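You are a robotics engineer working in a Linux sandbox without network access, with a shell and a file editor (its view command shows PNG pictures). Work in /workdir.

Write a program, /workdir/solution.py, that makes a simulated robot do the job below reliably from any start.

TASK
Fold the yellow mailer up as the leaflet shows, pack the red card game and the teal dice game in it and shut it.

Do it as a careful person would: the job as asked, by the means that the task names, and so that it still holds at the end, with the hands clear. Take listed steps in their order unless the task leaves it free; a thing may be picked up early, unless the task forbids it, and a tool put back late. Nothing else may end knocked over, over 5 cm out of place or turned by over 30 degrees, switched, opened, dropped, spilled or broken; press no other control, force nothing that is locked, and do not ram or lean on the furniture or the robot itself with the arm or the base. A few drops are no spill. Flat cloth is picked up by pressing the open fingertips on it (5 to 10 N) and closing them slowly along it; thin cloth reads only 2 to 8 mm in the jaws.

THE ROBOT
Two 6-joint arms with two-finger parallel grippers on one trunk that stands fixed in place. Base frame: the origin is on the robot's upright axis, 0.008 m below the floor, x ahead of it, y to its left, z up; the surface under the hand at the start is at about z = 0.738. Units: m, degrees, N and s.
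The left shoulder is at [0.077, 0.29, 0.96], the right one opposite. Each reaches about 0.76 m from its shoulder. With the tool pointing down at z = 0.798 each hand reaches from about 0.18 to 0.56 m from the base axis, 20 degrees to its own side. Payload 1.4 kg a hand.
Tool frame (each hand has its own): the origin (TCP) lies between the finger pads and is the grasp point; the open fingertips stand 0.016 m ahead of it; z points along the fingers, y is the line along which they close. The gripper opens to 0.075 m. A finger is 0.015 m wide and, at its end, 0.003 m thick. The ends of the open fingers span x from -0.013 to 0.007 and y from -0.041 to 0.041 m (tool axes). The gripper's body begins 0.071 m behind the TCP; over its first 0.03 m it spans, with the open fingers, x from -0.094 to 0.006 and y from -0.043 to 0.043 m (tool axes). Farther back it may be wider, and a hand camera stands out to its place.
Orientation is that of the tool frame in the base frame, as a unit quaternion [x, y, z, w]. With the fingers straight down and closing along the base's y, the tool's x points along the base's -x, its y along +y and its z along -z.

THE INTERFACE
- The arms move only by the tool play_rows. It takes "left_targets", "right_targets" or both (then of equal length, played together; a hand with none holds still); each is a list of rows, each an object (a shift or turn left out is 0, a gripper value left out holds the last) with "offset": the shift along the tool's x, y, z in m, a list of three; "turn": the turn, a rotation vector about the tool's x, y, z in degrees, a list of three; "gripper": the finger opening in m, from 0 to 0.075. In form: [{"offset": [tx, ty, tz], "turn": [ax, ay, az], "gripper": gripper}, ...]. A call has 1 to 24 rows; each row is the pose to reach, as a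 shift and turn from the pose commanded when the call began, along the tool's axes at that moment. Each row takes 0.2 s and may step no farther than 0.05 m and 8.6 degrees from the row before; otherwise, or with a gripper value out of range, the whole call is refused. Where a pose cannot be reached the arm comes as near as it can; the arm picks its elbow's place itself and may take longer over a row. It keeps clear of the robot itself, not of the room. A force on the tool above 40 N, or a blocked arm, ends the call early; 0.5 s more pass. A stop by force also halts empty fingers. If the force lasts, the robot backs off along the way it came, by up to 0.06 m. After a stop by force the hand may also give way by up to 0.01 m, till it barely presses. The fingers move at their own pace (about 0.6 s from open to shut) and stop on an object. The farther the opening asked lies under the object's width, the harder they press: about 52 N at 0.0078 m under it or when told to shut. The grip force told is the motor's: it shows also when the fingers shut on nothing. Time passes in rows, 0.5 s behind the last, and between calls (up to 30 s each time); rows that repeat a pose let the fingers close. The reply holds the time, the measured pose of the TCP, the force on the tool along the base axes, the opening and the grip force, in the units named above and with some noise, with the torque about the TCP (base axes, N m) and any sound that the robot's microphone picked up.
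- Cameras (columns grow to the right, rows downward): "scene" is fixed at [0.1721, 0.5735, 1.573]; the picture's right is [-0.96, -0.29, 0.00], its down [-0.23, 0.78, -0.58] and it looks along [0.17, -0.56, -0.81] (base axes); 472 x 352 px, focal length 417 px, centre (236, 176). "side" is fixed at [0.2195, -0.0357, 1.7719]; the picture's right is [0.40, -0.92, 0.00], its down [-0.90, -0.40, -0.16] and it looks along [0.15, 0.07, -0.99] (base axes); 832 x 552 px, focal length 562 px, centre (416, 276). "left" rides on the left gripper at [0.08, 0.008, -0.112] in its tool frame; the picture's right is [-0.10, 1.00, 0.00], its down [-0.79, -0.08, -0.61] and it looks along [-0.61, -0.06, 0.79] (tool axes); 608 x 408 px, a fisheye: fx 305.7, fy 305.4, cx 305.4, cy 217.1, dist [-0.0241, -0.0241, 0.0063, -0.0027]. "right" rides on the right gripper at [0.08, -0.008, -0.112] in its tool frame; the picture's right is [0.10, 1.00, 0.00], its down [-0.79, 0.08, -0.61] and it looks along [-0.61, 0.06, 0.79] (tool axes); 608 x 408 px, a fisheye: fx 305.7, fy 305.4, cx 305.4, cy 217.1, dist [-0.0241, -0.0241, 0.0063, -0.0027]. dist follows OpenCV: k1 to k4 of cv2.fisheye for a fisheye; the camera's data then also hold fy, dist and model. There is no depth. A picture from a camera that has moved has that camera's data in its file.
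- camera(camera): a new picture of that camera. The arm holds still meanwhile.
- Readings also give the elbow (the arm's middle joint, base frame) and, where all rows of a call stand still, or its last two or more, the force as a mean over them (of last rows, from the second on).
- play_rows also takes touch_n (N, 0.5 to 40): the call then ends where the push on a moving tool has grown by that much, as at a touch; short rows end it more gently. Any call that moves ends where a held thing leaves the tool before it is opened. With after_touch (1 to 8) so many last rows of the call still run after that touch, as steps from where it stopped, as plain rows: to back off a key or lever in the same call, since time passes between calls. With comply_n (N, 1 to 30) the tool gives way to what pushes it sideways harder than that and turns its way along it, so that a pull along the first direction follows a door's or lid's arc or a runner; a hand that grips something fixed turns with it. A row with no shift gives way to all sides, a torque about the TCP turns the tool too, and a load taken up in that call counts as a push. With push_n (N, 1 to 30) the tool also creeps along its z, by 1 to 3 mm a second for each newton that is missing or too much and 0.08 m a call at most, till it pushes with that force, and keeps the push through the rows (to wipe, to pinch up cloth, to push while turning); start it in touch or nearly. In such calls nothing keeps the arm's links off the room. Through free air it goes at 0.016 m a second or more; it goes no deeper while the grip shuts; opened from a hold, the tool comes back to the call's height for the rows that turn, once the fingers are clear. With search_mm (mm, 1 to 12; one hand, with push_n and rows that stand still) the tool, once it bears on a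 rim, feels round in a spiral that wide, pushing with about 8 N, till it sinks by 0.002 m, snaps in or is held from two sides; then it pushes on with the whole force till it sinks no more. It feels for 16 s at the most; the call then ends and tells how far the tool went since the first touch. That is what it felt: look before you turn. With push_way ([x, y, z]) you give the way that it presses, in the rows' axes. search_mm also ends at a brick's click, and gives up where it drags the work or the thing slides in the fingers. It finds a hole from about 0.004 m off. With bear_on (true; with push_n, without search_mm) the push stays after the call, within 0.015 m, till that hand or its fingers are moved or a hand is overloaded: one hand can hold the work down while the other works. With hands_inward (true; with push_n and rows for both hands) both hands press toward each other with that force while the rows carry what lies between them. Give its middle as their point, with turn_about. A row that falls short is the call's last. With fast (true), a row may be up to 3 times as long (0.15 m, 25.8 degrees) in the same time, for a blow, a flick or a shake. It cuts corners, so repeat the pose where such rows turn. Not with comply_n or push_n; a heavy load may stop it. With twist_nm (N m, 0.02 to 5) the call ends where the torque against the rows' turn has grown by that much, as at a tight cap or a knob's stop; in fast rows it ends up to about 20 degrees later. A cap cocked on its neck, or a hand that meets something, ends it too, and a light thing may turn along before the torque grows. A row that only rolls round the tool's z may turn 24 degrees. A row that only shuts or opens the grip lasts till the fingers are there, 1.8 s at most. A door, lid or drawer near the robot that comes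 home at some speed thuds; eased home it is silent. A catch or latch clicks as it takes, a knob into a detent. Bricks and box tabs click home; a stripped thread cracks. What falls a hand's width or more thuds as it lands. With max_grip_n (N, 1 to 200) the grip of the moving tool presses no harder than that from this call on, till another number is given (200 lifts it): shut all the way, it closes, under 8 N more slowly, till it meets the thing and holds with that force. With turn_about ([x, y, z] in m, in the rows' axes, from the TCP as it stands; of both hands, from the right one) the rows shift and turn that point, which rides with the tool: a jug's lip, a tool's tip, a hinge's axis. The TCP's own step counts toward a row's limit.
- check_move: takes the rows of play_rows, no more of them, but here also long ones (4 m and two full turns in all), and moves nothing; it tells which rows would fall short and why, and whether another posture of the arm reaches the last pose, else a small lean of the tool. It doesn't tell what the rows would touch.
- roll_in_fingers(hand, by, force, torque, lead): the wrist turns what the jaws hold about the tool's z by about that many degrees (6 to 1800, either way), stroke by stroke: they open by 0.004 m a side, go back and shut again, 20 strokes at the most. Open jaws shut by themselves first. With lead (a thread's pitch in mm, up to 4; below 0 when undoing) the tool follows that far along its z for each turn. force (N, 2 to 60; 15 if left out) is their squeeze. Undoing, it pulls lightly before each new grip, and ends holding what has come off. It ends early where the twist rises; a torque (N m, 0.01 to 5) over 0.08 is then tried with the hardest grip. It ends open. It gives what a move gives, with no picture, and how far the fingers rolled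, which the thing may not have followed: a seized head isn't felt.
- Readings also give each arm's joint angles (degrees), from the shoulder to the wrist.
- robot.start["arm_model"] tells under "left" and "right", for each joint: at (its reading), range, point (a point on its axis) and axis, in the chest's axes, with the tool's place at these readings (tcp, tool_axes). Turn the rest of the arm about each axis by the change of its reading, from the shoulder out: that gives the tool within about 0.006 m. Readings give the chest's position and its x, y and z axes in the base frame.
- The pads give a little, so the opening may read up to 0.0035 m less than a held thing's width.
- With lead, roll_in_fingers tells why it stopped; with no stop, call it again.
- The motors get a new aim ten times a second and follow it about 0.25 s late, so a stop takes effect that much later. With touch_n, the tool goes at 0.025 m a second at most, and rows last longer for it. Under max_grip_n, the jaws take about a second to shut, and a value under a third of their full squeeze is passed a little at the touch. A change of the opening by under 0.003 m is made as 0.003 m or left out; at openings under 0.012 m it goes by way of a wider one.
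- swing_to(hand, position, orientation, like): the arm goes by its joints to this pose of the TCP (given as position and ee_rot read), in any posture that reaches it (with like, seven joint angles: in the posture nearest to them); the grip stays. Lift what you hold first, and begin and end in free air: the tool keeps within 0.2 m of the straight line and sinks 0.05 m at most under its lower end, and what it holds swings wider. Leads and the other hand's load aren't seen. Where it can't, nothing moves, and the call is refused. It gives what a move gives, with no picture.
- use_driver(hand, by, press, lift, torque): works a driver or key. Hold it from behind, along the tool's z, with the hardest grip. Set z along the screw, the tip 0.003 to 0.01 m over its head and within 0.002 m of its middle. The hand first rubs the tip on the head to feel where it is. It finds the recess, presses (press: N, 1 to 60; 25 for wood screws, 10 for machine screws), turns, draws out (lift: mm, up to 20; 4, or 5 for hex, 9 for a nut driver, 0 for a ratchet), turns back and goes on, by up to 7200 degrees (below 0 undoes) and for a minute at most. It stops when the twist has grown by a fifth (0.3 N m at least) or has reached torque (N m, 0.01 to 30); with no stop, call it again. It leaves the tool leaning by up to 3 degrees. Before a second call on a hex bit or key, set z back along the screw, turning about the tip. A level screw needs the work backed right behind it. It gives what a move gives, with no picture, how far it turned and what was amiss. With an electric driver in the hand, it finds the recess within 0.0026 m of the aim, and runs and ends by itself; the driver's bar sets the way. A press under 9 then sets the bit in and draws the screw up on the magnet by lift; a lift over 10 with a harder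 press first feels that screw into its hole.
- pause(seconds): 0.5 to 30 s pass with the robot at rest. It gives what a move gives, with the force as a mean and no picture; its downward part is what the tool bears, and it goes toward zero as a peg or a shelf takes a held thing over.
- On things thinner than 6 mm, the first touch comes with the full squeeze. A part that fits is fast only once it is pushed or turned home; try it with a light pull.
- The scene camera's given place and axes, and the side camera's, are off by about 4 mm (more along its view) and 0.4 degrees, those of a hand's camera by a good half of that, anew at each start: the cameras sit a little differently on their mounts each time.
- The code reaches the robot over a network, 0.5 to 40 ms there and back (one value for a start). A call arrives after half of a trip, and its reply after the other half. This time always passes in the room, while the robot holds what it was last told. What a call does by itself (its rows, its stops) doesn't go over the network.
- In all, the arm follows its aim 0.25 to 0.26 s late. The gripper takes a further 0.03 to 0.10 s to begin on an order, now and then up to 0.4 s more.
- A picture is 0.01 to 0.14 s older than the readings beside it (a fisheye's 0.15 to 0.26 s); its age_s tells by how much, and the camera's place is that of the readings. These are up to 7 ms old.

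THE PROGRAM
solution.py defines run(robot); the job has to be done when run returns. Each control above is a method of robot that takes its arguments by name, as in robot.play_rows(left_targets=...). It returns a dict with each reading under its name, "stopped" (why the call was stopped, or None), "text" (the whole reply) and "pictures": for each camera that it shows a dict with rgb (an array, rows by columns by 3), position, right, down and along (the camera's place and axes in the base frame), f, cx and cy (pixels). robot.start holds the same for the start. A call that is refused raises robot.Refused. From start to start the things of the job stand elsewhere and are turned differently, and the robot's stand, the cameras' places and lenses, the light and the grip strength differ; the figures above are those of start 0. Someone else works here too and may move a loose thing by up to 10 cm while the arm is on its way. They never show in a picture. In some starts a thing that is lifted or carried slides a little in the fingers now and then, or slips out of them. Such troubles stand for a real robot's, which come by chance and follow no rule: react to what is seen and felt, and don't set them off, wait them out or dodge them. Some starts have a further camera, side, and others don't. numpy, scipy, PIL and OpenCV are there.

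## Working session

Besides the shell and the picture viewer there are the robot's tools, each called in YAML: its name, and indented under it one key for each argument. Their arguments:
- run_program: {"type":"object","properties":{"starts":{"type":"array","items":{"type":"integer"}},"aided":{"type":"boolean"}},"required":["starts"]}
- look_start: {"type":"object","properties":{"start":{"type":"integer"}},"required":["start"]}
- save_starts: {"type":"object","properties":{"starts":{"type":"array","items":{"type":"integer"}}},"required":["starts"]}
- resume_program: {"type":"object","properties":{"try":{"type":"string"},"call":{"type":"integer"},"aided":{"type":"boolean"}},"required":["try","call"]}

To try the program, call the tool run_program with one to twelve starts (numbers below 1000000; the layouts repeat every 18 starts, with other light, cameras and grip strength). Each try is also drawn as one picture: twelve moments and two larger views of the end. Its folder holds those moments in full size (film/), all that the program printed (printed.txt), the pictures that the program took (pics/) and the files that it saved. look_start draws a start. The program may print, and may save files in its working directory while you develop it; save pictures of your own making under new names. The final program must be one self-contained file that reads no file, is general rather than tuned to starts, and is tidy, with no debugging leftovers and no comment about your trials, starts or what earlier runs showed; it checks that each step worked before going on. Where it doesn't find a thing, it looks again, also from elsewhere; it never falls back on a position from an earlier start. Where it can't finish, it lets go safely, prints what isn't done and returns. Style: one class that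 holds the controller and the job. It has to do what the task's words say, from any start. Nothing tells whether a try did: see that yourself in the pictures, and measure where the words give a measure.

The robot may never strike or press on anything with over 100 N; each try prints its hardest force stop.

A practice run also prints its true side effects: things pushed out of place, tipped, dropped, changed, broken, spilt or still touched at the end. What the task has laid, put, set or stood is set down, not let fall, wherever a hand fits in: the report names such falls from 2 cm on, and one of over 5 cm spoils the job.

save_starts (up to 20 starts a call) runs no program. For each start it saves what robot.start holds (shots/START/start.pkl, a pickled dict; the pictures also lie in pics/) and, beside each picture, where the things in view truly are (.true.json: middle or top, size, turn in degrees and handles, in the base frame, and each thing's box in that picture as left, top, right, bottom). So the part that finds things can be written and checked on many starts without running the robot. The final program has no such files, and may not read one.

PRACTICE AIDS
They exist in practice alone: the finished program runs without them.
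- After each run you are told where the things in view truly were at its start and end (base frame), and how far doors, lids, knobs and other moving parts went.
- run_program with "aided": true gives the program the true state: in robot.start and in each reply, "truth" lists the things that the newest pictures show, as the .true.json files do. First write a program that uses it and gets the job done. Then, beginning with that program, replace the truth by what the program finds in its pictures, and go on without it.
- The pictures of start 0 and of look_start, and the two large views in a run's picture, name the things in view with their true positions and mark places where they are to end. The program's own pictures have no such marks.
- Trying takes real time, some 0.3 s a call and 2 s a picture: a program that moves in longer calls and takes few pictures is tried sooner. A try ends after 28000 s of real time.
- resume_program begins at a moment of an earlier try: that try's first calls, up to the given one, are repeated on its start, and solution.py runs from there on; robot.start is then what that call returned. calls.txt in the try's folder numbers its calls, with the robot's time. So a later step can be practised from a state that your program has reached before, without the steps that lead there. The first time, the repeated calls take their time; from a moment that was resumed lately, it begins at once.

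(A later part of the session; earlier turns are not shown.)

View /workdir/runs/102_start102/film.png

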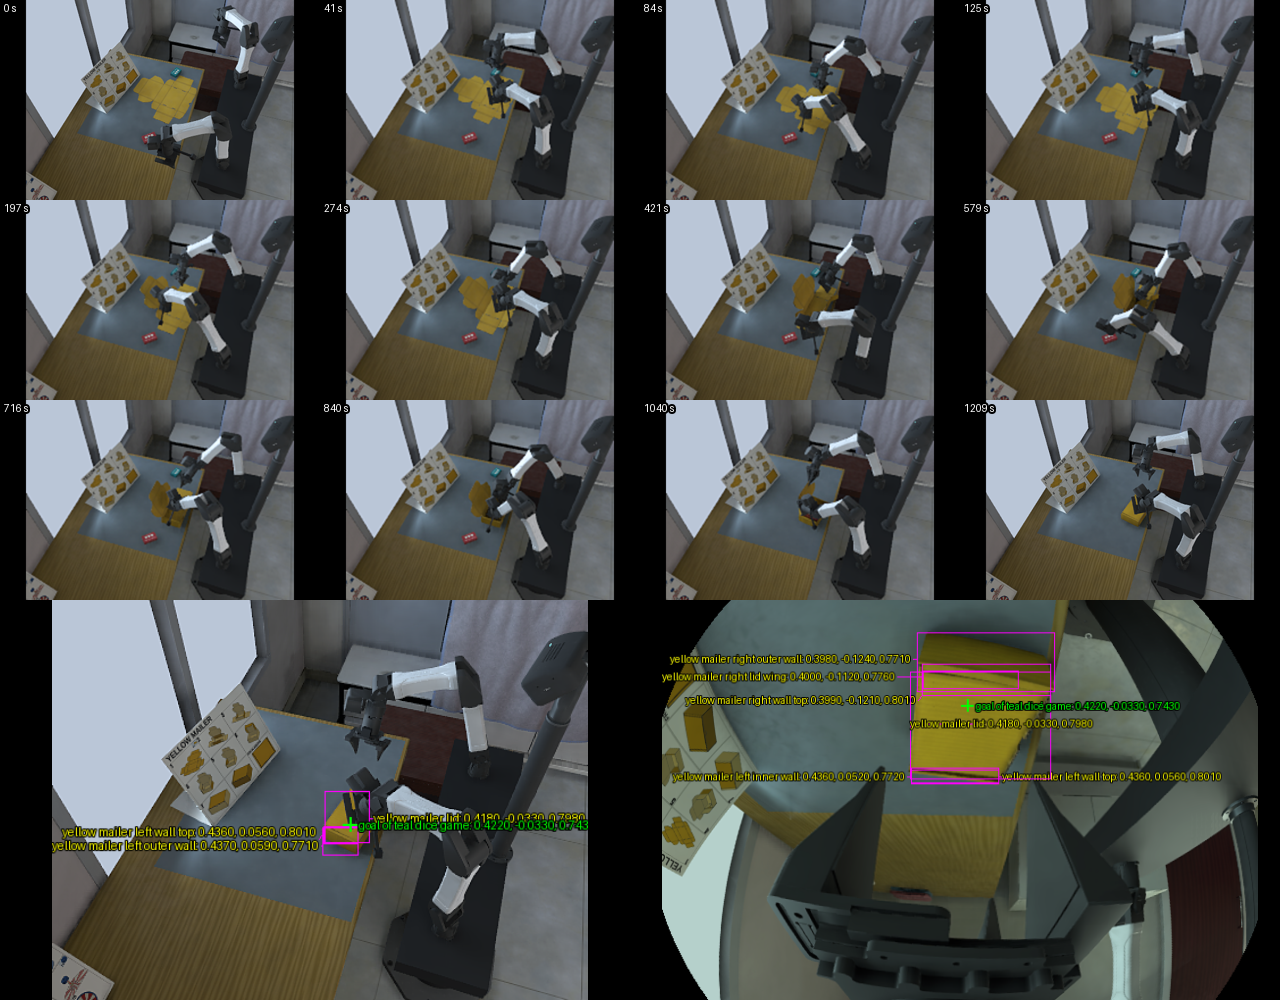

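```bash
cd /workdir && cp solution.py solution_102.py && for s in 100 101 102 103 104 105 106 110; do echo == $s; cat runs/102_start$s/printed.txt | cut -c1-200 | head; ls runs/102_start$s | tr '\n' ' '; echo; done; sed -n 330,760p solution.py
```

```text
== 100
The mailer is folded, packed and shut.
calls.txt film film.png pics printed.txt solution.py 
== 101
The mailer is folded, packed and shut.
calls.txt film film.png pics printed.txt solution.py 
== 102
The mailer is folded, packed and shut.
calls.txt film film.png pics printed.txt solution.py 
== 103
The mailer is folded, packed and shut.
calls.txt film film.png pics printed.txt solution.py 
== 104
The mailer is folded, packed and shut.
calls.txt film film.png pics printed.txt solution.py 
== 105
The mailer is folded, packed and shut.
calls.txt film film.png pics printed.txt solution.py 
== 106
The mailer is folded, packed and shut.
calls.txt film film.png pics printed.txt solution.py 
== 110
The mailer is folded, packed and shut.
calls.txt film film.png pics printed.txt solution.py 
def withdrawn(point, distance, gap=None):
    """The waypoint drawn back along the fingers, without its force."""
    back = unloaded(point) - at(*distance * tool_at(LEFT, np.eye(4), point)[:3, 2])
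    return back if gap is None else np.r_[back[:6], gap, back[7:]]


def viewpoint(eye, subject):
    """The waypoint that puts a hand's camera at eye, with the subject just above the open fingers."""
    u, v, w = np.subtract(subject, eye)
    axes = turn(Z, np.degrees(np.arctan2(v, u))) @ turn(Y, 22 - np.degrees(np.arctan2(np.hypot(u, v), -w))) @ DOWN
    return waypoint_of(LEFT, np.eye(4), pose(axes, eye - axes @ [80, 7, -112]), OPEN)


class MailerJob:
    """Controller, perception and the steps of the job."""

    def __init__(self, robot):
        self.robot = robot
        self.reading = robot.start
        self.error = {side: ARM_ERROR.copy() for side in HAND}
        self.lag = {side: np.array([-JOINT_LAG, JOINT_LAG]) for side in HAND}
        self.heading = {side: np.zeros(6) for side in HAND}
        self.command = {side: self.read_tool(side) for side in HAND}
        self.aim = {side: self.read_joints(side) for side in HAND}
        self.gap = {side: OPEN for side in HAND}
        self.gripping = set()
        self.astray = False
        self.clicks = 0
        self.games = {}
        self.packed = set()
        self.ahead = self.drawn_in = None
        self.pin = None
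        self.force = {side: np.zeros(3) for side in HAND}
        self.strain = {side: np.zeros(6) for side in HAND}
        self.state = np.r_[0, 0, TABLE_GUESS, np.zeros(len(NAMES))]

    # ---- Readings and motion

    @property
    def frame(self):
        return mailer_frame(self.state)

    @property
    def near(self):
        return LEFT if self.state[1] > 0 else RIGHT

    def angle(self, name, side=None):
        return self.state[FOLD[(name, side) if side else name]]

    def heed(self, reply):
        self.reading = reply
        self.clicks += str(reply.get('heard')).count('click')

    def read_tool(self, side):
        axes = Rotation.from_quat(self.reading[HAND[side] + '_ee_rot']).as_matrix()
        return pose(axes, 1000 * np.asarray(self.reading[HAND[side] + '_position']))

    def read_joints(self, side):
        return arm_joints(side, self.read_tool(side))

    def read_gap(self, side):
        return 1000 * self.reading[HAND[side] + '_width']

    def give(self, side):
        """How far each joint is held back from its command by more than its own friction."""
        return arm_joints(side, self.command[side]) - self.read_joints(side) - self.friction(side)

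    def friction(self, side):
        share = (self.heading[side] + 1) / 2
        return (1 - share) * self.lag[side][0] + share * self.lag[side][1]

    def tool(self, side):
        return true_tool(side, self.read_joints(side) - FLEX * self.give(side), self.error[side])

    def where(self, side, finger=0.0):
        """The waypoint at which a hand truly is."""
        return waypoint_of(side, self.frame, self.tool(side), self.read_gap(side), finger)

    def target(self, side, finger=0.0):
        """The waypoint to which a hand was last sent."""
        tool = true_tool(side, self.aim[side], self.error[side])
        return waypoint_of(side, self.frame, tool, self.gap[side], finger, self.force[side])

    def swing(self, side, point=None):
        """Go to a waypoint in free air, or stay, by an absolute command, after which the commanded pose is known."""
        tool = self.read_tool(side)
        if point is not None:
            self.aim[side] = joints_for(side, tool_at(side, self.frame, point), self.error[side])
            tool = arm_chain(side, self.aim[side])[0]
        self.heed(self.robot.swing_to(hand=HAND[side], position=(tool[:3, 3] / 1000).tolist(),
                                      orientation=Rotation.from_matrix(tool[:3, :3]).as_quat().tolist(),
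                                      like=list(self.reading[HAND[side] + '_joint angles'])))
        self.command[side] = tool

    def go(self, paths, step=25.0, **options):
        """Lead the hands through their waypoints together, by at most step mm a row."""
        count = max(map(len, paths.values()))
        paths = {side: np.array([self.target(side, path[0][7]), *path, *[path[-1]] * (count - len(path))])
                 for side, path in paths.items()}
        rows = {side: [] for side in paths}
        for leg in np.diff(list(paths.values()), axis=1).swapaxes(0, 1):
            length = np.linalg.norm(leg[:, :3], axis=1) + np.abs(leg[:, 6]) / 2 + 2 * np.linalg.norm(leg[:, 8:], axis=1)
            count = int(max(length.max() / step, np.linalg.norm(leg[:, 3:6], axis=1).max() / 6)) + 1
            for change, (side, path) in zip(leg, paths.items()):
                start = rows[side][-1] if rows[side] else path[0]
                rows[side] += [start + change * (k + 1) / count for k in range(count)]
        return self.play({side: [self.lead(side, row) for row in rows[side]] for side in rows}, **options)

    def lead(self, side, point):
        """The command for a waypoint: each soft joint is sent on by what the push and its friction hold it back."""
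        tip = fingertip(side, *point[6:8])
        joints = joints_in_range(side, tool_at(side, self.frame, point), self.error[side], tip)
        force = self.frame[:3, :3] @ (point[8:] * [1, side, 1])
        strain = (1 + FLEX) * np.degrees(levers(side, joints, tip) @ force / JOINT_STIFFNESS)
        change = joints + strain - self.aim[side] - self.strain[side]
        self.heading[side] = np.clip(self.heading[side] + change / 0.12, -1, 1)
        self.aim[side], self.strain[side], self.gap[side], self.force[side] = joints, strain, point[6], point[8:]
        joints = joints + strain + self.friction(side)
        return arm_chain(side, np.clip(joints, JOINT_RANGE[0] + 1, JOINT_RANGE[1] - 1))[0], point[6]

    def play(self, plan, stops=0, **options):
        """Send lists of (pose, gap) to the arms. After a stop by a jolt or by card leaving the jaws, go on slowly."""
        rows, longest = {side: [(self.command[side], None)] for side in plan}, 14 if stops else 48
        for entries in zip(*plan.values()):
            steps = [difference(tool, rows[side][-1][0]) for side, (tool, _) in zip(plan, entries)]
            count = int(max(max(np.linalg.norm(s[:3]) / longest, np.linalg.norm(s[3:]) / 8.4) for s in steps)) + 1
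            for side, step, (_, gap) in zip(plan, steps, entries):
                start = rows[side][-1][0]
                rows[side] += [(nudged(start, step * (k + 1) / count), gap) for k in range(count)]
        total = max(map(len, rows.values()))
        for first in range(1, total, 24):
            targets = {}
            for side in plan:
                back = np.linalg.inv(self.command[side])
                steps = [(difference(back @ tool, np.eye(4)), gap) for tool, gap in rows[side][first:first + 24]]
                targets[HAND[side] + '_targets'] = [
                    {'offset': (s[:3] / 1000).tolist(), 'turn': s[3:].tolist(),
                     'gripper': 0.0 if side in self.gripping else float(np.clip(gap, 0, OPEN)) / 1000}
                    for s, gap in steps]
                self.command[side] = rows[side][first + len(steps) - 1][0]
            self.heed(self.robot.play_rows(**targets, **options))
            stopped = self.reading['stopped']
            if stopped:
                row = first + int(re.search(r'row (\d+)', stopped + ' row 1')[1]) - 1
                left = {side: [(self.command[side], self.gap[side])] * (total - row) for side in HAND}
                left.update({side: rows[side][row:] for side in plan})
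                for side in HAND:
                    if stops and f'({HAND[side]}' in stopped:  # jaws that are opening may lose touch with the card
                        left[side] = [(tool, max(gap, self.read_gap(side) + 3.2)) for tool, gap in left[side]]
                    self.command[side] = self.read_tool(side)
                    with contextlib.suppress(self.robot.Refused):
                        self.swing(side)
                if stops < 6:
                    return self.play(left, stops + (1 if 'left the tool' in stopped else 3), **options)
            short = [float(metres) for metres in re.findall(r'short by ([\d.]+) m', self.reading['text'])]
            self.astray |= 'out of reach' in self.reading['text']
            if stopped or max(short, default=0) > 0.008:
                raise RuntimeError('a move ended early')

    def wait(self, seconds):
        self.heed(self.robot.pause(seconds=seconds))

    def grip(self, force, *sides):
        """Shut the fingers with this force, and keep them pressing until let_go."""
        self.gripping |= set(sides)
        self.play({side: [(self.command[side], 0.0)] * 4 for side in sides}, max_grip_n=force)
        self.gap.update({side: self.read_gap(side) for side in sides})

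    def jaws(self, gap, *sides):
        """Move only the fingers."""
        self.gripping -= set(sides)
        self.gap.update(dict.fromkeys(sides, gap))
        self.play({side: [(self.command[side], gap)] * 3 for side in sides}, max_grip_n=200)

    def learn_lag(self, side, trust):
        """After a move through free air, note by how much each joint has stayed behind its command."""
        behind = np.clip(arm_joints(side, self.command[side]) - self.read_joints(side), -2.5, 2.5)
        for way, lag in zip((-1, 1), self.lag[side]):
            lag += trust * (behind - lag) * (way * self.heading[side] > 0.9)

    def settle(self, *sides, within=1.2):
        """In free air, creep up on the last waypoint until the fingertips are there."""
        for _ in range(3):
            plan = {}
            for side in sides:
                if np.linalg.norm((self.where(side) - self.target(side))[:3]) > within:
                    self.learn_lag(side, 0.8)
                    missing = self.aim[side] - self.read_joints(side)
                    self.heading[side] = np.where(np.abs(missing) > 0.08, np.sign(missing), self.heading[side])
                    plan[side] = [self.lead(side, self.target(side))]
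            if not plan:
                break
            self.play(plan)

    def bend(self, side, path, first, last, back=None, stride=12.0, dwell=0.0):
        """Push a panel along path(angle), a stride at a time, harder while the finger lags; then ease it back.

        Gives False if the finger stalls or comes off the path.
        """
        angles = np.linspace(first, last, 150)
        points = np.array([path(angle) for angle in angles])
        along = np.r_[0, np.cumsum(np.linalg.norm(np.diff(points[:, :3], axis=0), axis=1))]
        ways, push, done, stalls = unit(np.gradient(points[:, :3], axis=0)), 0.0, 0.0, 0
        while done < along[-1] - 2 and stalls < 6:
            goal = np.abs(along - done - stride).argmin()
            self.go({side: [points[goal] + pushing(*push * ways[goal])]}, step=7)
            offsets = self.where(side, points[goal, 7])[:3] - points[:, :3]
            nearest = np.linalg.norm(offsets, axis=1).argmin()
            reached = along[nearest] + offsets[nearest] @ ways[nearest]
            if np.linalg.norm(np.cross(offsets[nearest], ways[nearest])) > 18:
                break
            push = np.clip(push + 0.1 * (along[goal] - reached) + 0.3 * stalls, -4, 5)
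            done, stalls = max(done, reached), (stalls + 1) * (reached < done + 1)
        if dwell:
            self.wait(dwell)
        if back is not None:
            retreat = np.linspace(angles[nearest], min(back, (first + angles[nearest]) / 2), 7)
            self.go({side: [unloaded(path(angle)) for angle in retreat]}, step=15)
        return done > along[-1] - 6

    def steer(self, side, path):
        """Keep a fingertip on its waypoints against a load that isn't known well. Gives False if it strays."""
        extra = np.zeros(3)
        for point in path:
            self.go({side: [point + pushing(*extra)]}, step=8)
            missing = (point - self.where(side, point[7]))[:3]
            extra = np.clip(extra + 0.11 * missing, -4, 4)
            if np.linalg.norm(missing) > 20:
                return False
        return True

    def land(self, points):
        """Lower fingertips gently onto their waypoints, and only then press."""
        self.go({side: [unloaded(point) + at(0, 0, 35)] for side, point in points.items()})
        self.go({side: [unloaded(point) + at(0, 0, 7)] for side, point in points.items()}, step=9)
        self.settle(*points, within=2.5)
        self.go({side: [unloaded(point), point] for side, point in points.items()}, step=8)

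    def rise(self, *sides, height=40.0, out=0.0):
        """Stop pushing and lift the fingertips, first by as much outward if they lie against a wall."""
        here = {side: unloaded(self.target(side)) for side in sides}
        self.go({side: [point, point + at(0, out, out / 3), point + at(0, out, height)] for side, point in here.items()}, step=15)

    def hover(self, points, height=90.0):
        self.go({side: [np.r_[point[:2], height, unloaded(point)[3:]]] for side, point in points.items()})

    def back_off(self):
        """After a step has gone wrong: stop pushing, let go, draw the fingers out and fix the commanded poses anew."""
        for side in sorted(HAND, key=lambda one: -self.force[one][2]):
            here = self.where(side)
            out = withdrawn(here, 70 * (here[2] < 230), min(here[6] + 20 * (side in self.gripping or 1 < here[6] < 15), OPEN))
            for move in (lambda: self.go({side: [here]}), lambda: self.jaws(out[6], side),
                         lambda: self.go({side: [out]}, step=12), lambda: self.swing(side, self.target(side))):
                with contextlib.suppress(RuntimeError, self.robot.Refused):
                    move()

    def attempt(self, action, *arguments):
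        try:
            action(*arguments)
        except (RuntimeError, self.robot.Refused):
            self.back_off()

    # ---- Seeing the mailer

    def snap(self, *sides):
        """Pictures from these hands, once the arms have rested for longer than a picture is old."""
        self.wait(0.5)
        for side in sides:
            self.learn_lag(side, 0.25)
        return [self.shoot(side) for side in sides]

    def shoot(self, side):
        """A picture from a hand camera, with its corrected pose, its yellow parts and the robot masked out."""
        lens = self.robot.camera(camera=HAND[side])['pictures'][HAND[side]]
        given = pose(np.c_[lens['right'], lens['down'], lens['along']], 1000 * np.asarray(lens['position']))
        given[:3, :3] = Rotation.from_matrix(given[:3, :3]).as_matrix()
        mount = np.linalg.inv(self.read_tool(side)) @ given
        view = {'lens': lens, 'mount': mount, 'joints': self.read_joints(side),
                'pose': self.tool(side) @ nudged(mount, self.error[side][11:])}
        red, green, blue = cv2.split(cv2.GaussianBlur(lens['rgb'].astype(np.float32), (0, 0), 0.8) + 4)
        view['red'] = (red - green) / np.sqrt(red) * (green - blue < 0.22 * (red - blue)) * (blue < 0.9 * red)
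        view['teal'] = (green - red) / np.sqrt(green) * (np.abs(blue - green) < 0.8 * (green - red))
        slope = np.max([np.hypot(*np.gradient(np.sqrt(channel))) for channel in (red, green, blue)], 0)
        areas = cv2.connectedComponents((slope < 0.2).astype(np.uint8), connectivity=4)[1]
        for colour in GAMES:  # where glare bleaches a colour, that still counts up to the next edge
            mean = np.bincount(areas.ravel(), view[colour].ravel()) / np.bincount(areas.ravel())
            view[colour] = np.maximum(view[colour], cv2.dilate(mean[areas] * (areas > 0), np.ones((3, 3))))
        view['yellow'] = ramp(1 - blue / green, 0.37, 0.49) * ramp(green / red, 0.55, 0.63)
        view['chroma'] = green - blue
        view['shade'] = np.log(red + green)
        view['hidden'] = self.robot_mask(view, side)
        return view

    def robot_mask(self, view, owner):
        """Where the hands and the other arm stand in a hand camera's picture, or its lens shows nothing."""
        lens = view['lens']
        mask = np.ones(lens['rgb'].shape[:2], np.uint8)
        cv2.circle(mask, (int(lens['cx']), int(lens['cy'])), int(0.94 * lens['f']), 0, -1)
        for side in HAND:
            parts = hand_parts(side, self.read_gap(side))
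            parts = [carry(self.tool(side), part) for part in (parts[:-1] if side == owner else parts)]
            if side != owner:
                joints = arm_chain(side, self.read_joints(side))[1]
                joints.append(joints[-1] + 85 * unit((joints[-1] - joints[0]) * [1, 1, 0]))
                around = 52 * np.r_[np.eye(3), -np.eye(3)]
                parts += [np.r_[a + around, b + around] for a, b in zip(joints, joints[1:])]
            for part in parts:
                points = (part[:, None] + part[None]).reshape(-1, 3) / 2
                points = points[unit(points - view['pose'][:3, 3]) @ view['pose'][:3, 2] > 0.1]
                if len(points):
                    cv2.fillConvexPoly(mask, cv2.convexHull(project(view, points).astype(np.int32)), 1)
        return cv2.dilate(mask, np.ones((17, 17), np.uint8)).astype(np.float32)

    @staticmethod
    def visible_rims(view, poses, chosen=slice(None)):
        """The samples of the panels' rims that should show as edges in a view."""
        panel, eye = RIM_PANEL[chosen], view['pose'][:3, 3]
        axes = poses[panel, :3, :3]
        place = np.einsum('nij,nj->ni', axes, RIM_PLACE[chosen]) + poses[panel, :3, 3]
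        outward, face = np.einsum('nij,nj->ni', axes, RIM_OUTWARD[chosen]), axes[:, :, 2]
        across = unit(np.cross(place - eye, np.cross(face, outward)))
        across *= np.sign((across * outward).sum(1, keepdims=True))
        distance = np.linalg.norm(place - eye, axis=1)
        inner, inner_reach = first_hit(poses, eye, unit(place - 2 * across - eye))
        outer, outer_reach = first_hit(poses, eye, unit(place + 3.5 * across - eye))
        parallel = np.abs((poses[outer, :3, 2] * face).sum(1)) > 0.9
        keep = (inner == panel) & ((outer < 0) | (~parallel & (outer_reach > distance - 8)))
        place = place + face * np.sign(((eye - place) * face).sum(1, keepdims=True)) * CARD / 2
        pixel = project(view, place)
        keep &= (sample(view['hidden'], pixel, 1.0) < 0.5) & (place[:, 0] > TRUNK_FRONT)
        place, across, pixel = place[keep], across[keep], pixel[keep]
        along = unit(project(view, place + np.cross(face, outward)[keep]) - pixel)
        normal = along[:, ::-1] * [1, -1]
        scale = ((project(view, place + across) - pixel) * normal).sum(1)
        return {'panel': panel[keep], 'place': place, 'across': across, 'pixel': pixel, 'scale': np.abs(scale),
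                'normal': normal * np.sign(scale)[:, None], 'outline': outer[keep] < 0}

    @staticmethod
    def edge_strength(view, rims, span):
        """How much like the expected edge the picture looks at each half pixel across each rim sample."""
        offsets = np.arange(-span - 3, span + 3.1, 0.5)
        pixels = rims['pixel'][:, None] + offsets[:, None] * rims['normal'][:, None]
        yellow, chroma, shade = (sample(view[key], pixels) for key in ('yellow', 'chroma', 'shade'))
        seen = sample(view['hidden'], pixels, 1.0) < 0.5
        inside, outside = yellow[:, :-12], yellow[:, 12:]
        drop = (chroma[:, 3:-9] - chroma[:, 9:-3]) / (np.maximum(chroma, 0).max(1, keepdims=True) + 10)
        outline = np.maximum(drop, 0) * inside * (1 - outside)
        inner = np.tanh(5 * np.abs(shade[:, 3:-9] - shade[:, 9:-3])) * inside * outside
        return offsets[6:-6], np.where(rims['outline'][:, None], outline, inner) * seen[:, :-12] * seen[:, 12:]

    def align(self, views, state, spread, slack, spans, chosen=slice(None)):
        """Fit the mailer's state, and the views' poses, to the edges in the pictures.

        spread and slack say how far the state and a view's pose may be off; spans are the pixels searched
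        in each pass. Gives the state, and for each view its fitted pose, that pose's weight and the rims.
        """
        free = np.flatnonzero(spread)
        prior = 1 / np.r_[spread[free], np.tile(slack, len(views))] ** 2
        change, fitted, results = np.zeros(len(prior)), state.copy(), []
        for span in spans:
            poses, pivots, axes = panel_poses(fitted)
            rows, misses, weights, results = [], [], [], []
            for k, view in enumerate(views):
                own = slice(len(free) + 6 * k, len(free) + 6 * k + 6)
                view = dict(view, pose=nudged(view['pose'], change[own]))
                rims = self.visible_rims(view, poses, chosen)
                offsets, strength = self.edge_strength(view, rims, span)
                best = (strength * np.exp(-0.5 * (offsets / span) ** 2)).argmax(1)
                near = strength ** 2 * (np.abs(offsets - offsets[best][:, None]) < 1.1) + 1e-12
                rims['miss'] = near @ offsets / near.sum(1)
                rims['found'] = strength[np.arange(len(best)), best] > 0.25
                push = rims['across'] * rims['scale'][:, None]
                swings = np.radians(np.einsum('npi,ni->np', np.cross(axes, rims['place'][:, None] - pivots), push))
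                row = np.zeros((len(push), len(prior)))
                row[:, :len(free)] = np.c_[push, swings * MOVED_BY[rims['panel']]][:, free]
                row[:, own] = -np.c_[push, np.radians(np.cross(rims['place'] - view['pose'][:3, 3], push))]
                rows.append(row)
                misses.append(rims['miss'])
                weights.append(rims['found'] * np.where(rims['outline'], 0.5, 0.1))
                results.append({'own': own, 'rims': rims})
            rows, misses, weights = np.vstack(rows), np.concatenate(misses), np.concatenate(weights)
            step = np.zeros(len(prior))
            for width in span * np.array([0.6, 0.4, 0.25, 0.25]):
                weighted = rows.T * weights / (1 + ((misses - rows @ step) / width) ** 2) ** 2 * min(1, 5 / span)
                step = np.linalg.solve(weighted @ rows + np.diag(prior), weighted @ misses - prior * change)
            change += step
            fitted[free] = state[free] + change[:len(free)]
            for view, result in zip(views, results):
                own = result['own']
                result.update(pose=nudged(view['pose'], change[own]), weight=weighted[own] @ rows[:, own])
        return fitted, results

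    @staticmethod
    def agreement(results, panels=None, within=1.5):
        """The share of the expected edge samples that lie on an edge in the pictures, and their number."""
        hits = []
        for rims in (result['rims'] for result in results):
            counted = rims['outline'] if panels is None else np.isin(rims['panel'], [NAMES.index(p) for p in panels])
            hits += list((rims['found'] & (np.abs(rims['miss']) < within))[counted])
        return sum(hits) / max(len(hits), 1), sum(hits)

    def evidence(self, views, state, chosen=slice(None)):
        """How many more of the chosen rim samples lie on an edge in the pictures than beside one."""
        poses, total = panel_poses(state)[0], 0.0
        for view in views:
            rims = self.visible_rims(view, poses, chosen)
            offsets, strength = self.edge_strength(view, rims, 3)
            found = ramp((strength * np.exp(-0.5 * (offsets / 3) ** 2)).max(1), 0.1, 0.4)
            total += np.where(rims['outline'], found - 0.55, 0.6 * (found - 0.45)).sum()
        return total

    def search_near(self, views, state, chosen):
        """Shift and turn the mailer to where the pictures are yellow inside its outline and not outside."""
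        shifts = np.stack(np.meshgrid(*[np.arange(-126, 127, 7.0)] * 2, [0.0]), -1).reshape(-1, 1, 3)
        yaws, centre = np.arange(-44, 45, 4), state[:3]
        scores = np.zeros((len(yaws), len(shifts)))
        for view in views:
            rims = self.visible_rims(dict(view, hidden=0 * view['hidden']), panel_poses(state)[0], chosen)
            place, across = (rims[key][rims['outline']][::3] for key in ('place', 'across'))
            yellow = cv2.GaussianBlur((view['yellow'] - 0.5) * (1 - view['hidden']), (0, 0), 2.5)
            for score, yaw in zip(scores, yaws):
                for way in (1, -1):
                    points = (place - 7 * way * across - centre) @ turn(Z, -yaw) + centre
                    score += way * sample(yellow, project(view, points + shifts)).sum(1)
        best, found = np.unravel_index(scores.argmax(), scores.shape), state.copy()
        found[:4] += np.r_[shifts[best[1], 0], yaws[best[0]]]
        return found

    def scan_folds(self, views, state, expected):
        """Swing each fold that was worked on, from the floor outward, to where the pictures bear it out best."""
        for name in sorted(expected, key=NAMES.index):
```

```bash
cd /workdir && sed -n 760,1130p solution.py
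```

```text
        for name in sorted(expected, key=NAMES.index):
            if 'top' not in name:
                low, high = sorted((self.state[FOLD[name]], expected[name]))
                fold, chosen = np.eye(len(state))[FOLD[name]], MOVED_BY[RIM_PANEL, NAMES.index(name)]
                changes = np.arange(low - (90 if 'ear' in name[0] else 45), high + 36, 3.0) - state[FOLD[name]]
                state = state + fold * max(changes, key=lambda by: self.evidence(views, state + by * fold, chosen) - abs(by) / 15)
        return state

    def measure(self, views, expected):
        """The mailer's state in these views, and how well it fits them. expected has the folds that were worked on."""
        hoped, spread = self.state.copy(), np.r_[20, 20, 0, 8, np.zeros(len(FOLD))]
        hoped[[FOLD[name] for name in expected]] = list(expected.values())
        still = ~MOVED_BY[RIM_PANEL][:, [NAMES.index(name) for name in expected]].any(1)
        state, results = self.align(views, hoped, spread, VIEW_SLACK, (25, 16, 10, 6, 4, 3), still)
        if self.agreement(results)[0] < 0.7:
            other = self.align(views, self.search_near(views, hoped, still), spread, VIEW_SLACK, (10, 6, 4, 3), still)
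            if self.agreement(other[1])[1] > 1.15 * self.agreement(results)[1]:
                state, results = other
        fitted = [dict(view, pose=result['pose']) for view, result in zip(views, results)]
        if expected:
            def weigh(trial):
                return self.evidence(fitted, trial, ~still)

            flat = state.copy()
            flat[[FOLD[name] for name in expected if hangs_on(name, next(iter(expected)))]] = 0
            partway = max((state + (hoped - self.state) * share for share in np.linspace(0, -1, 16)), key=weigh)
            state = max((self.scan_folds(fitted, trial, expected) for trial in (partway, flat)), key=weigh)
        spread[4:] = [6 if name in expected else 2.5 for name in FOLD]
        state, results = self.align(views, state, spread, VIEW_SLACK, (8, 6, 4, 3, 3))
        return state, self.agreement(results)[0]

    def patches(self, view, colour):
        """Patches of a game's colour and size, as points at its mid height; ever paler ones, since glare bleaches it."""
        grid = np.stack(np.meshgrid(np.arange(100, 800, 1.5), np.arange(-700, 700, 1.5), [self.state[2] + 12]), -1)[:, :, 0]
        strength = sample(view[colour] * (1 - view['hidden']), project(view, grid))
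        for least in (4.8, 3.6, 2.6, 1.8):
            mask = cv2.morphologyEx((strength > least).astype(np.uint8), cv2.MORPH_CLOSE, np.ones((5, 5)))
            _, blobs, stats, _ = cv2.connectedComponentsWithStats(cv2.morphologyEx(mask, cv2.MORPH_OPEN, np.ones((3, 3))))
            yield from (grid[blobs == k] for k, area in enumerate(stats[:, cv2.CC_STAT_AREA]) if 400 < area < 6000)

    def sight_game(self, view, colour):
        """A game's pose, its size as it lies and the misfit of its outline in mm; None if the view doesn't show it."""
        def misfit(x, size):
            corners = carry(pose(turn(Z, x[2]), [x[0], x[1], floor + size[2] / 2]), CUBE * size) - eye
            shadow = eye + corners * (rim[0, 2] - eye[2]) / corners[:, 2:]
            beyond = (shadow @ ways.T).max(0) - (rim * ways).sum(1) - 1.5
            return np.where(covered, np.minimum(beyond, 0), beyond)

        eye, fits = view['pose'][:3, 3], []
        ways = np.c_[np.transpose(polar(1, np.arange(0, 360, 10))), np.zeros(36)]
        for points in self.patches(view, colour):
            rim = points[(points @ ways.T).argmax(0)]
            outside = rim + 6 * ways - eye
            covered = sample(view['hidden'], project(view, eye + outside), 1.0) > 0.1
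            covered |= first_hit(panel_poses(self.state)[0], eye, unit(outside))[1] < np.linalg.norm(outside, axis=1)
            floor = self.state[2] + CARD * self.in_tray(points.mean(0))
            for order, doubt in (((0, 1, 2), 0), ((0, 2, 1), 1), ((1, 2, 0), 1.5)):
                size = np.take(GAMES[colour], order)
                for yaw in (0, 60, 120):
                    fit = least_squares(misfit, [*points.mean(0)[:2], yaw], method='lm', args=(size,), ftol=1e-3)
                    fits.append({'pose': pose(turn(Z, fit.x[2]), [*fit.x[:2], floor + size[2] / 2]), 'size': size,
                                 'misfit': np.sqrt(2 * fit.cost / len(ways)) + doubt + 6 * covered.mean()})
        return min((fit for fit in fits if fit['misfit'] < 6), key=lambda fit: fit['misfit'], default=None)

    def in_tray(self, points, margin=0.0):
        local = carry(np.linalg.inv(self.frame), points)[..., :2]
        return bool(np.all(np.abs(local) < np.array([HALF_DEPTH, WING_HINGE]) - margin))

    def search_table(self, views, state):
        """Place the mailer, folded as in state, where the pictures show yellow over the table."""
        cell = 6.0
        grid = np.stack(np.meshgrid(np.arange(-200, 1000, cell), np.arange(-750, 750, cell), [state[2]],
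                                    indexing='ij'), -1)[:, :, 0]
        evidence = np.zeros(grid.shape[:2], np.float32)
        for view in views:
            pixels = project(view, grid)
            evidence += (2 * sample(view['yellow'], pixels) - 1) * (sample(view['hidden'], pixels, 1.0) < 0.5)
        patch = np.stack(np.meshgrid(*[np.arange(-52, 53) * cell] * 2, [0.0], indexing='ij'), -1)[:, :, 0]
        best, found = -np.inf, state.copy()
        for yaw in range(-180, 180, 3):
            flat = np.clip(patch @ turn(Z, yaw) * 2 + 640, 0, 1279).astype(int)
            shape = (CHART[flat[..., 0], flat[..., 1]] >= 0).astype(np.float32)
            _, score, _, (column, row) = cv2.minMaxLoc(cv2.matchTemplate(evidence, shape, cv2.TM_CCORR))
            if score > best:
                best, found[:3], found[3] = score, grid[row + 52, column + 52], yaw
        return found

    def sight_blank(self, view):
        """The camera's pose as the flat blank's outline tells it, or None if that outline isn't seen."""
        _, results = self.align([view], self.state, np.zeros(len(self.state)), np.r_[25, 25, 25, 5, 5, 5],
                                (45, 45, 35, 25, 18, 12, 8, 5, 3, 3))
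        share, count = self.agreement(results)
        if share < 0.6 or count < 70:
            return None
        floor = np.diag([0.7, 0.7, 0.7, 0.17, 0.17, 0.17]) ** 2
        doubt = np.linalg.inv(results[0]['weight'] + 1e-6 * np.eye(6)) + floor
        return {'joints': view['joints'], 'mount': view['mount'], 'weight': np.linalg.cholesky(np.linalg.inv(doubt)).T,
                'seen': np.linalg.inv(self.frame) @ results[0]['pose']}

    @staticmethod
    def sight_fingers(views):
        """A corner of each open fingertip, and the pixel where it shows in the hand's own pictures."""
        zoom, view, found = 4, dict(views[0], pose=views[0]['mount']), []
        chroma = np.mean([one['chroma'] for one in views], 0)
        for jaw in (1, -1):
            outline = np.array([(6, 37.7, 16), (6, 40.4, 16), (6, 43.8, -6), (-27, 37.8, -6), (-5, 37.8, 16)])
            pixels = project(view, outline * [1, jaw, 1])
            shape = np.ones((24 * zoom, 28 * zoom), np.float32)
            cv2.fillPoly(shape, [np.round((pixels - pixels[0] + [14, 8]) * zoom).astype(np.int32)], 0)
            window = cv2.resize(cv2.getRectSubPix(chroma, (80, 80), pixels[0].tolist()), None, fx=zoom, fy=zoom)
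            _, score, _, place = cv2.minMaxLoc(cv2.matchTemplate(window, shape, cv2.TM_CCOEFF_NORMED))
            if score > 0.85:
                found.append((view, outline[0] * [1, jaw, 1], pixels[0] + (np.array(place) + 0.5) / zoom - [26, 32]))
        return found

    def fit_arms(self, sightings, fingertips=()):
        """Find both arms' errors and the blank's place from the cameras' poses over the blank."""
        def unpack(x):
            return {side: ARM_ERROR + part * ARM_SPREAD for side, part in zip(HAND, np.split(x[4:], 2))}

        def misfit(x):
            error, frame, out = unpack(x), mailer_frame(x), [x[4:]]
            for side, (view, corner, pixel) in fingertips:
                out.append((project(dict(view, pose=nudged(view['mount'], error[side][11:])), corner) - pixel) / 0.5)
            for side, one in sightings:
                camera = true_tool(side, one['joints'], error[side]) @ nudged(one['mount'], error[side][11:])
                out.append(one['weight'] @ difference(camera, frame @ one['seen']))
            return np.concatenate(out)

        start = np.concatenate([self.state[:4]] + [(self.error[side] - ARM_ERROR) / ARM_SPREAD for side in HAND])
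        result = least_squares(misfit, start, method='lm', ftol=1e-4)
        self.state[:4], self.error = result.x[:4], unpack(result.x)
        return np.sqrt(np.mean(result.fun[-6 * len(sightings):].reshape(-1, 6) ** 2, axis=1))

    def take_views(self, sights):
        """Bring each hand's camera to an eye point, facing a subject (both in the base frame), and take pictures."""
        paths = {}
        for side, sight in sights.items():
            clear = unloaded(self.target(side))
            clear[1:3] = np.maximum(clear[1:3], 110)
            paths[side] = [clear, viewpoint(*carry(np.linalg.inv(self.frame), sight) * [1, side, 1])]
        with contextlib.suppress(RuntimeError):
            self.go(paths, step=40)
        if self.astray:
            for side in HAND:
                self.swing(side, self.target(side))
            self.astray = False
        return self.snap(*sights)

    def look(self, expected=None):
        """Measure the mailer anew, also from elsewhere if it isn't as expected."""
        expected, views = expected or {}, []
        x, y, table = self.state[:3]
        poses = panel_poses(self.state)[0][RIM_PANEL]
        middle = (np.einsum('nij,nj->ni', poses[:, :3, :3], RIM_PLACE) + poses[:, :3, 3]).mean(0)
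        before, beside, above = (max(x - 135, 245), 240), (x - 5, 280), (x - 40, 200)
        for eyes in ((before, beside), (beside, before), (above, above)):
            views += self.take_views({side: ([ahead, y / 2 + side * across, table + 285], middle)
                                      for side, (ahead, across) in zip(HAND, eyes)})
            state, agreement = self.measure(views, expected)
            for side in HAND:
                if state[FOLD['outer', side]] > 80:
                    state[[FOLD[name, side] for name in LATCHED]] = list(LATCHED.values())
            surprise = max((abs(state[FOLD[name]] - angle) for name, angle in expected.items()), default=0)
            if agreement > 0.62 and (surprise < 25 or len(views) > 2):
                self.state = state
                return views
        raise RuntimeError('the mailer was not recognised')

    def find_games(self, *colours):
        """Look over the table, beginning where the games were last seen, until each of these is found."""
        table = self.state[2]
        known = [self.games.pop(colour)['pose'][:3, 3] for colour in colours if colour in self.games]
        spots = [(x, abs(y)) for x, y, _ in known] + [(480, 320), (400, 420), (560, 400), (520, 200), (420, 60)]
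        for x, y in spots:
            for view in self.take_views({side: ([max(x - 130, 260), side * (y + 290) / 2, table + 290], [x, side * y, table])
                                         for side in HAND}):
                for colour in colours:
                    seen = [game for game in (self.sight_game(view, colour), self.games.get(colour)) if game]
                    if seen:
                        self.games[colour] = min(seen, key=lambda game: game['misfit'])
            if all(colour in self.games and self.games[colour]['misfit'] < 3.5 for colour in colours):
                return
        if not all(colour in self.games for colour in colours):
            raise RuntimeError('a game was not found')

    # ---- The job

    def find_blank(self):
        """Look down on the table from one place after another until the flat blank is found."""
        for side in HAND:
            self.swing(side, at(390, 150, 240, tilt=15, pitch=15, gap=OPEN))
        for ahead, across in ((390, 0), (450, 0), (390, 110), (390, -110)):
            self.state[:4] = 0, 0, TABLE_GUESS, 0
            self.go({side: [at(ahead, 140 + side * across, 230, tilt=15, pitch=15, gap=OPEN)] for side in HAND})
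            views = dict(zip(HAND, self.snap(*HAND)))
            self.state = self.search_table(views.values(), self.state)
            sightings = [(side, self.sight_blank(view)) for side, view in views.items()]
            if all(one for _, one in sightings):
                self.fit_arms(sightings)
                return sightings
        raise RuntimeError('the flat mailer was not found')

    def calibrate(self):
        """View the flat blank from several sides to learn where each hand truly is."""
        for _ in range(3):
            sightings, views = self.find_blank(), {side: [] for side in HAND}
            centre = [np.clip(self.state[0], 310, 390), np.clip(self.state[1], -70, 70), self.state[2]]
            for point in (at(130, 130, 110, 5, 20, 0, OPEN), at(60, 110, 100, 45, 25, -25, OPEN),
                          at(20, 140, 90, 10, 5, 65, OPEN), at(90, 110, 110, 60, 5, 75, OPEN),
                          at(10, 120, 70, 35, 15, 30, OPEN), at(110, 140, 80, 30, 0, -20, OPEN)):
                self.go({side: [waypoint_of(side, self.frame, tool_at(side, pose(origin=centre), point), OPEN)]
                         for side in HAND})
                for side, view in zip(HAND, self.snap(*HAND)):
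                    views[side].append(view)
                    sightings.append((side, self.sight_blank(view)))
            sightings = [(side, one) for side, one in sightings if one]
            misfit = self.fit_arms(sightings, [(side, tip) for side in HAND for tip in self.sight_fingers(views[side])])
            if len(sightings) >= 12 and misfit.max() < 4:
                return
        raise RuntimeError('the hands could not be calibrated on the blank')

    def floor_spot(self):
        """Where a hand can press on the middle of the mailer's floor, clear of the walls and of the robot's trunk."""
        return at(25, 20, CARD, 38, np.interp(self.state[0], (360, 380), (17, 20)), 90)

    def hold(self, side, point=None):
        """Pin the mailer to the table, by the middle of its floor unless another place is given."""
        self.pin = standing(self.floor_spot() if point is None else point) + pushing(w=-20)
        self.hover({side: self.pin})
        self.land({side: self.pin})

    def park(self, side):
        aside = tool_at(side, pose(origin=[0, self.state[1] / 2, self.state[2]]), at(360, 280, 150, 25, 10, 60))
        self.go({side: [waypoint_of(side, self.frame, aside, OPEN)]}, step=40)

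    def nick(self, side, anchor, width, angle):
        """Get a panel off the table: one finger stands on its crease, the other nips its edge and carries it up."""
        def rocked(by):
            return np.r_[turned(anchor, anchor[:3], axis, by)[:8], anchor[8:]]

        axis, lean = Y if anchor[7] > 0 else X, -3.4
        anchor = standing(anchor) + at(0, 0, 0, gap=min(width + 8, OPEN), force=(3, -3 * (anchor[3] > 0), -18))
        self.park(-side)
        self.hover({side: rocked(lean)})
        self.land({side: rocked(lean)})
        propped = difference(*(tool_at(LEFT, np.eye(4), point) for point in (self.where(side), rocked(lean))))[3:] @ axis
        lean += np.clip(propped - 0.8, 0, 2)
        self.go({side: [rocked(lean)]})
        self.play({side: [(self.command[side], width - 4)] * 2}, max_grip_n=15)
        anchor[:2], anchor[6] = self.where(side, anchor[7])[:2], self.read_gap(side)
        self.gap[side] = anchor[6]
        self.go({side: [rocked(lean)]})
        self.grip(15, side)
        self.go({side: [rocked(angle / 2), rocked(angle)]}, step=5)
        self.wait(2.5)
        self.go({side: [rocked(16)]})
        self.gripping.clear()
        self.go({side: [unloaded(rocked(16)) + at(0, 0, 0, gap=12)]}, max_grip_n=200)
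        self.rise(side, height=50)

    def slide(self, goal):
        """Drag the mailer to another place and turn (x, y, yaw), by its side walls or, where these are up, by its floor."""
        spots = {side: at(25 if self.angle('back') < 60 else 0, 120, CARD, 28, -side * self.state[3] / 3, 75)
                 for side in HAND if self.angle('outer', side) < 80}
        if len(spots) < 2:
            spots[-self.near if self.near in spots else self.near] = self.floor_spot()
        presses = {side: standing(spot) + pushing(w=-9) for side, spot in spots.items()}
        self.hover(presses)
        self.land(presses)
        grips = {side: np.r_[self.where(side)[:2], self.target(side)[2:]] for side in spots}
        self.state[[0, 1, 3]] = goal
        ends = {side: grip + pushing(*2.9 * unit((grip - self.where(side))[:2])) for side, grip in grips.items()}
        for _ in range(4):
            self.go({side: [np.r_[self.target(side)[:8], end[8:]], end] for side, end in ends.items()}, step=8)
            ways = {side: (grip - self.where(side))[:2] for side, grip in grips.items()}
            if max(map(np.linalg.norm, ways.values())) < 4:
                break
            ends = {side: ends[side] + pushing(*np.clip(0.1 * way, -0.8, 0.8)) for side, way in ways.items()}
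        self.go({side: [np.r_[self.where(side)[:2], grip[2:]]] for side, grip in grips.items()})
        self.rise(*spots, height=80)

    def make_room(self, ahead, *sides):
        """Bring the mailer this far ahead, in reach of both hands and with these sides well clear of the games."""
        def cost(place):
            x, y, yaw = place
            total = ((x - ahead) / 13) ** 2 + (y / 45) ** 2 + ((yaw - y / 12) / 5) ** 2
            for game in self.games.values():
                corners = (carry(game['pose'], CUBE * game['size']) - [x, y, 0]) @ turn(Z, yaw)
                side = LEFT if game['pose'][1, 3] > self.state[1] else RIGHT
                if self.angle('outer', side) < 80:
                    total += (max(SIDE_TIP + (42 if side in sides else 10) - (side * corners[:, 1]).min(), 0) / 6) ** 2
            return total

        for _ in range(3):
            goal = min(((ahead, y, y / 12) for y in range(-130, 131, 5)), key=cost)
            if cost(self.state[[0, 1, 3]]) < cost(goal) + 1.5:
                return
            self.attempt(self.slide, goal)
            self.look()

    def lift_lid(self, side):
        """With a finger under the wing that has been bent up, raise the lid and the back wall a first time."""
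        def under(a):
            deeper = at(0, -10, 0, gap=12) * ramp(a, 8, 30) + at(0, 0, 0, pitch=-18) * ramp(a, 30, 90)
            return swung(fork + deeper + pushing(0, -0.5, 2.2 * ramp(a, 0, 25)), 'back', a, 0.38)

        fork = standing(at(195, 103, 1.5, 57, 20, gap=50, finger=1))
        self.hold(-side, at(16, 30, CARD, 42, np.interp(self.state[0], (260, 360), (6, 20)), 90))
        self.hover({side: fork + at(0, 37, 0)}, 50)
        self.go({side: [fork + at(0, 37, 14), fork + at(0, 35, 1), fork + pushing(v=-1)]}, step=8)
        self.bend(side, under, 0, 90, 36, 22)
        self.go({side: [self.target(side, 1) + at(-12, 65, 16)]}, step=15)
        self.rise(-side)

    def crease_back(self, side):
        """Raise the lid, pinch it and press the back wall far over the floor while the lid leans away."""
        def under(a, across=80.0):
            radius, tilt, gap = blend(a, {45: (112, 68, 70), 82: (100, 60, 34)})
            force = np.interp(a, (rest, rest + 45), (0, 210)) / radius * Z
            return swung(at(HALF_DEPTH + radius, across, -4 * ramp(-a, -90, -45), tilt, 0, a, gap, 1, force), 'back', a)

        def pinched(a, lean=None, gap=CARD, out=0.0):
            lean = np.interp(a, (90, 108, 163), (90, 102, 96)) if lean is None else lean
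            ahead, down = blend(a, {90: (2.5, 6), 115: (3, 11), 135: (2.5, 11), 151: (2, 18), 163: (2, 20)})
            point = at(HALF_DEPTH, 80 + out, 101.5 + 0.58 * out, 60, 0, 90, gap)
            point = swung(swung(swung(point, 'back', -90, 1), 'lid', lean - a, 1), 'back', a, 1)
            return point + at(0, 0, higher, force=(-ahead, 0, -down))

        rest, higher = self.angle('back') + 0.43 * self.angle('lid'), 0.0
        self.hold(-side, at(20, 186, CARD, 38, 0, 90, OPEN))
        self.hover({side: under(rest - 8, 165)})
        self.go({side: [under(rest - 8, 165), under(rest - 8)]}, step=15)
        if not self.bend(side, under, rest - 8, 82, stride=22):
            raise RuntimeError('the back wall would not rise')
        self.go({side: [unloaded(pinched(90, gap=34))]})
        self.grip(40, side)
        if self.read_gap(side) < 1.2:
            raise RuntimeError('the lid was missed')
        self.go({side: [pinched(90), pinched(102)]}, step=7)
        higher = self.where(side)[2] - pinched(102)[2]
        self.bend(side, pinched, 102, 163, stride=10, dwell=1.5)
        self.go({side: [unloaded(pinched(a, 60 + a / 4)) for a in (150, 135, 120, 108)]}, step=10)
        self.gripping.clear()
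        self.go({side: [unloaded(pinched(92, 72, 55, out)) for out in (0, 95)]}, step=12)
        self.rise(-side)

    def crease_front(self, side):
        """Bend the front wall so far over the floor that it springs back to upright."""
        def against(a):
            upright = ramp(a, 15, 85)
            effort = np.interp(a, (rest, rest + 25, 128, 140), (0, 4, 4, 12))
            force = effort * (Z + X * np.tan(np.radians(np.interp(a, (30, 73, 125, 138), (55, 12, 12, 3)))))
            point = swung(at(-123 + 8 * upright, 28, -3 * upright, 45, 12, 90, force=force), 'front', a)
            return point + at(-4, 0, -3) * (1 - upright)

        rest = max(self.angle('front'), 11)
        self.hold(-side, at(38, 34, CARD, 42, 11, 90))
        self.hover({side: against(rest) + at(-14, 0, 0)})
        self.go({side: [against(rest) + at(-14, 0, 14), against(rest) + at(-10, 0, 0), against(rest)]}, step=10)
        self.bend(side, against, rest, 146, 78, 10, dwell=5)
        self.go({side: [self.target(side) + at(-10, 0, 40)]})
        self.rise(-side)

    def crease_back_ear(self, side):
        """Bend a back ear far in, in two strokes, so that it stays along the floor's edge."""
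        def against(a):
            flat = at(78, EAR_HINGE + 46, -5, force=1.5 * ramp(a, rest, rest + 15) * Z)
            return swung(swung(flat, 'back ear', a), 'back', 85) + at(13 * ramp(rest - a, 5, 25) * (rest < 0), 0, 0)

        rest = self.angle('back ear', side)
```

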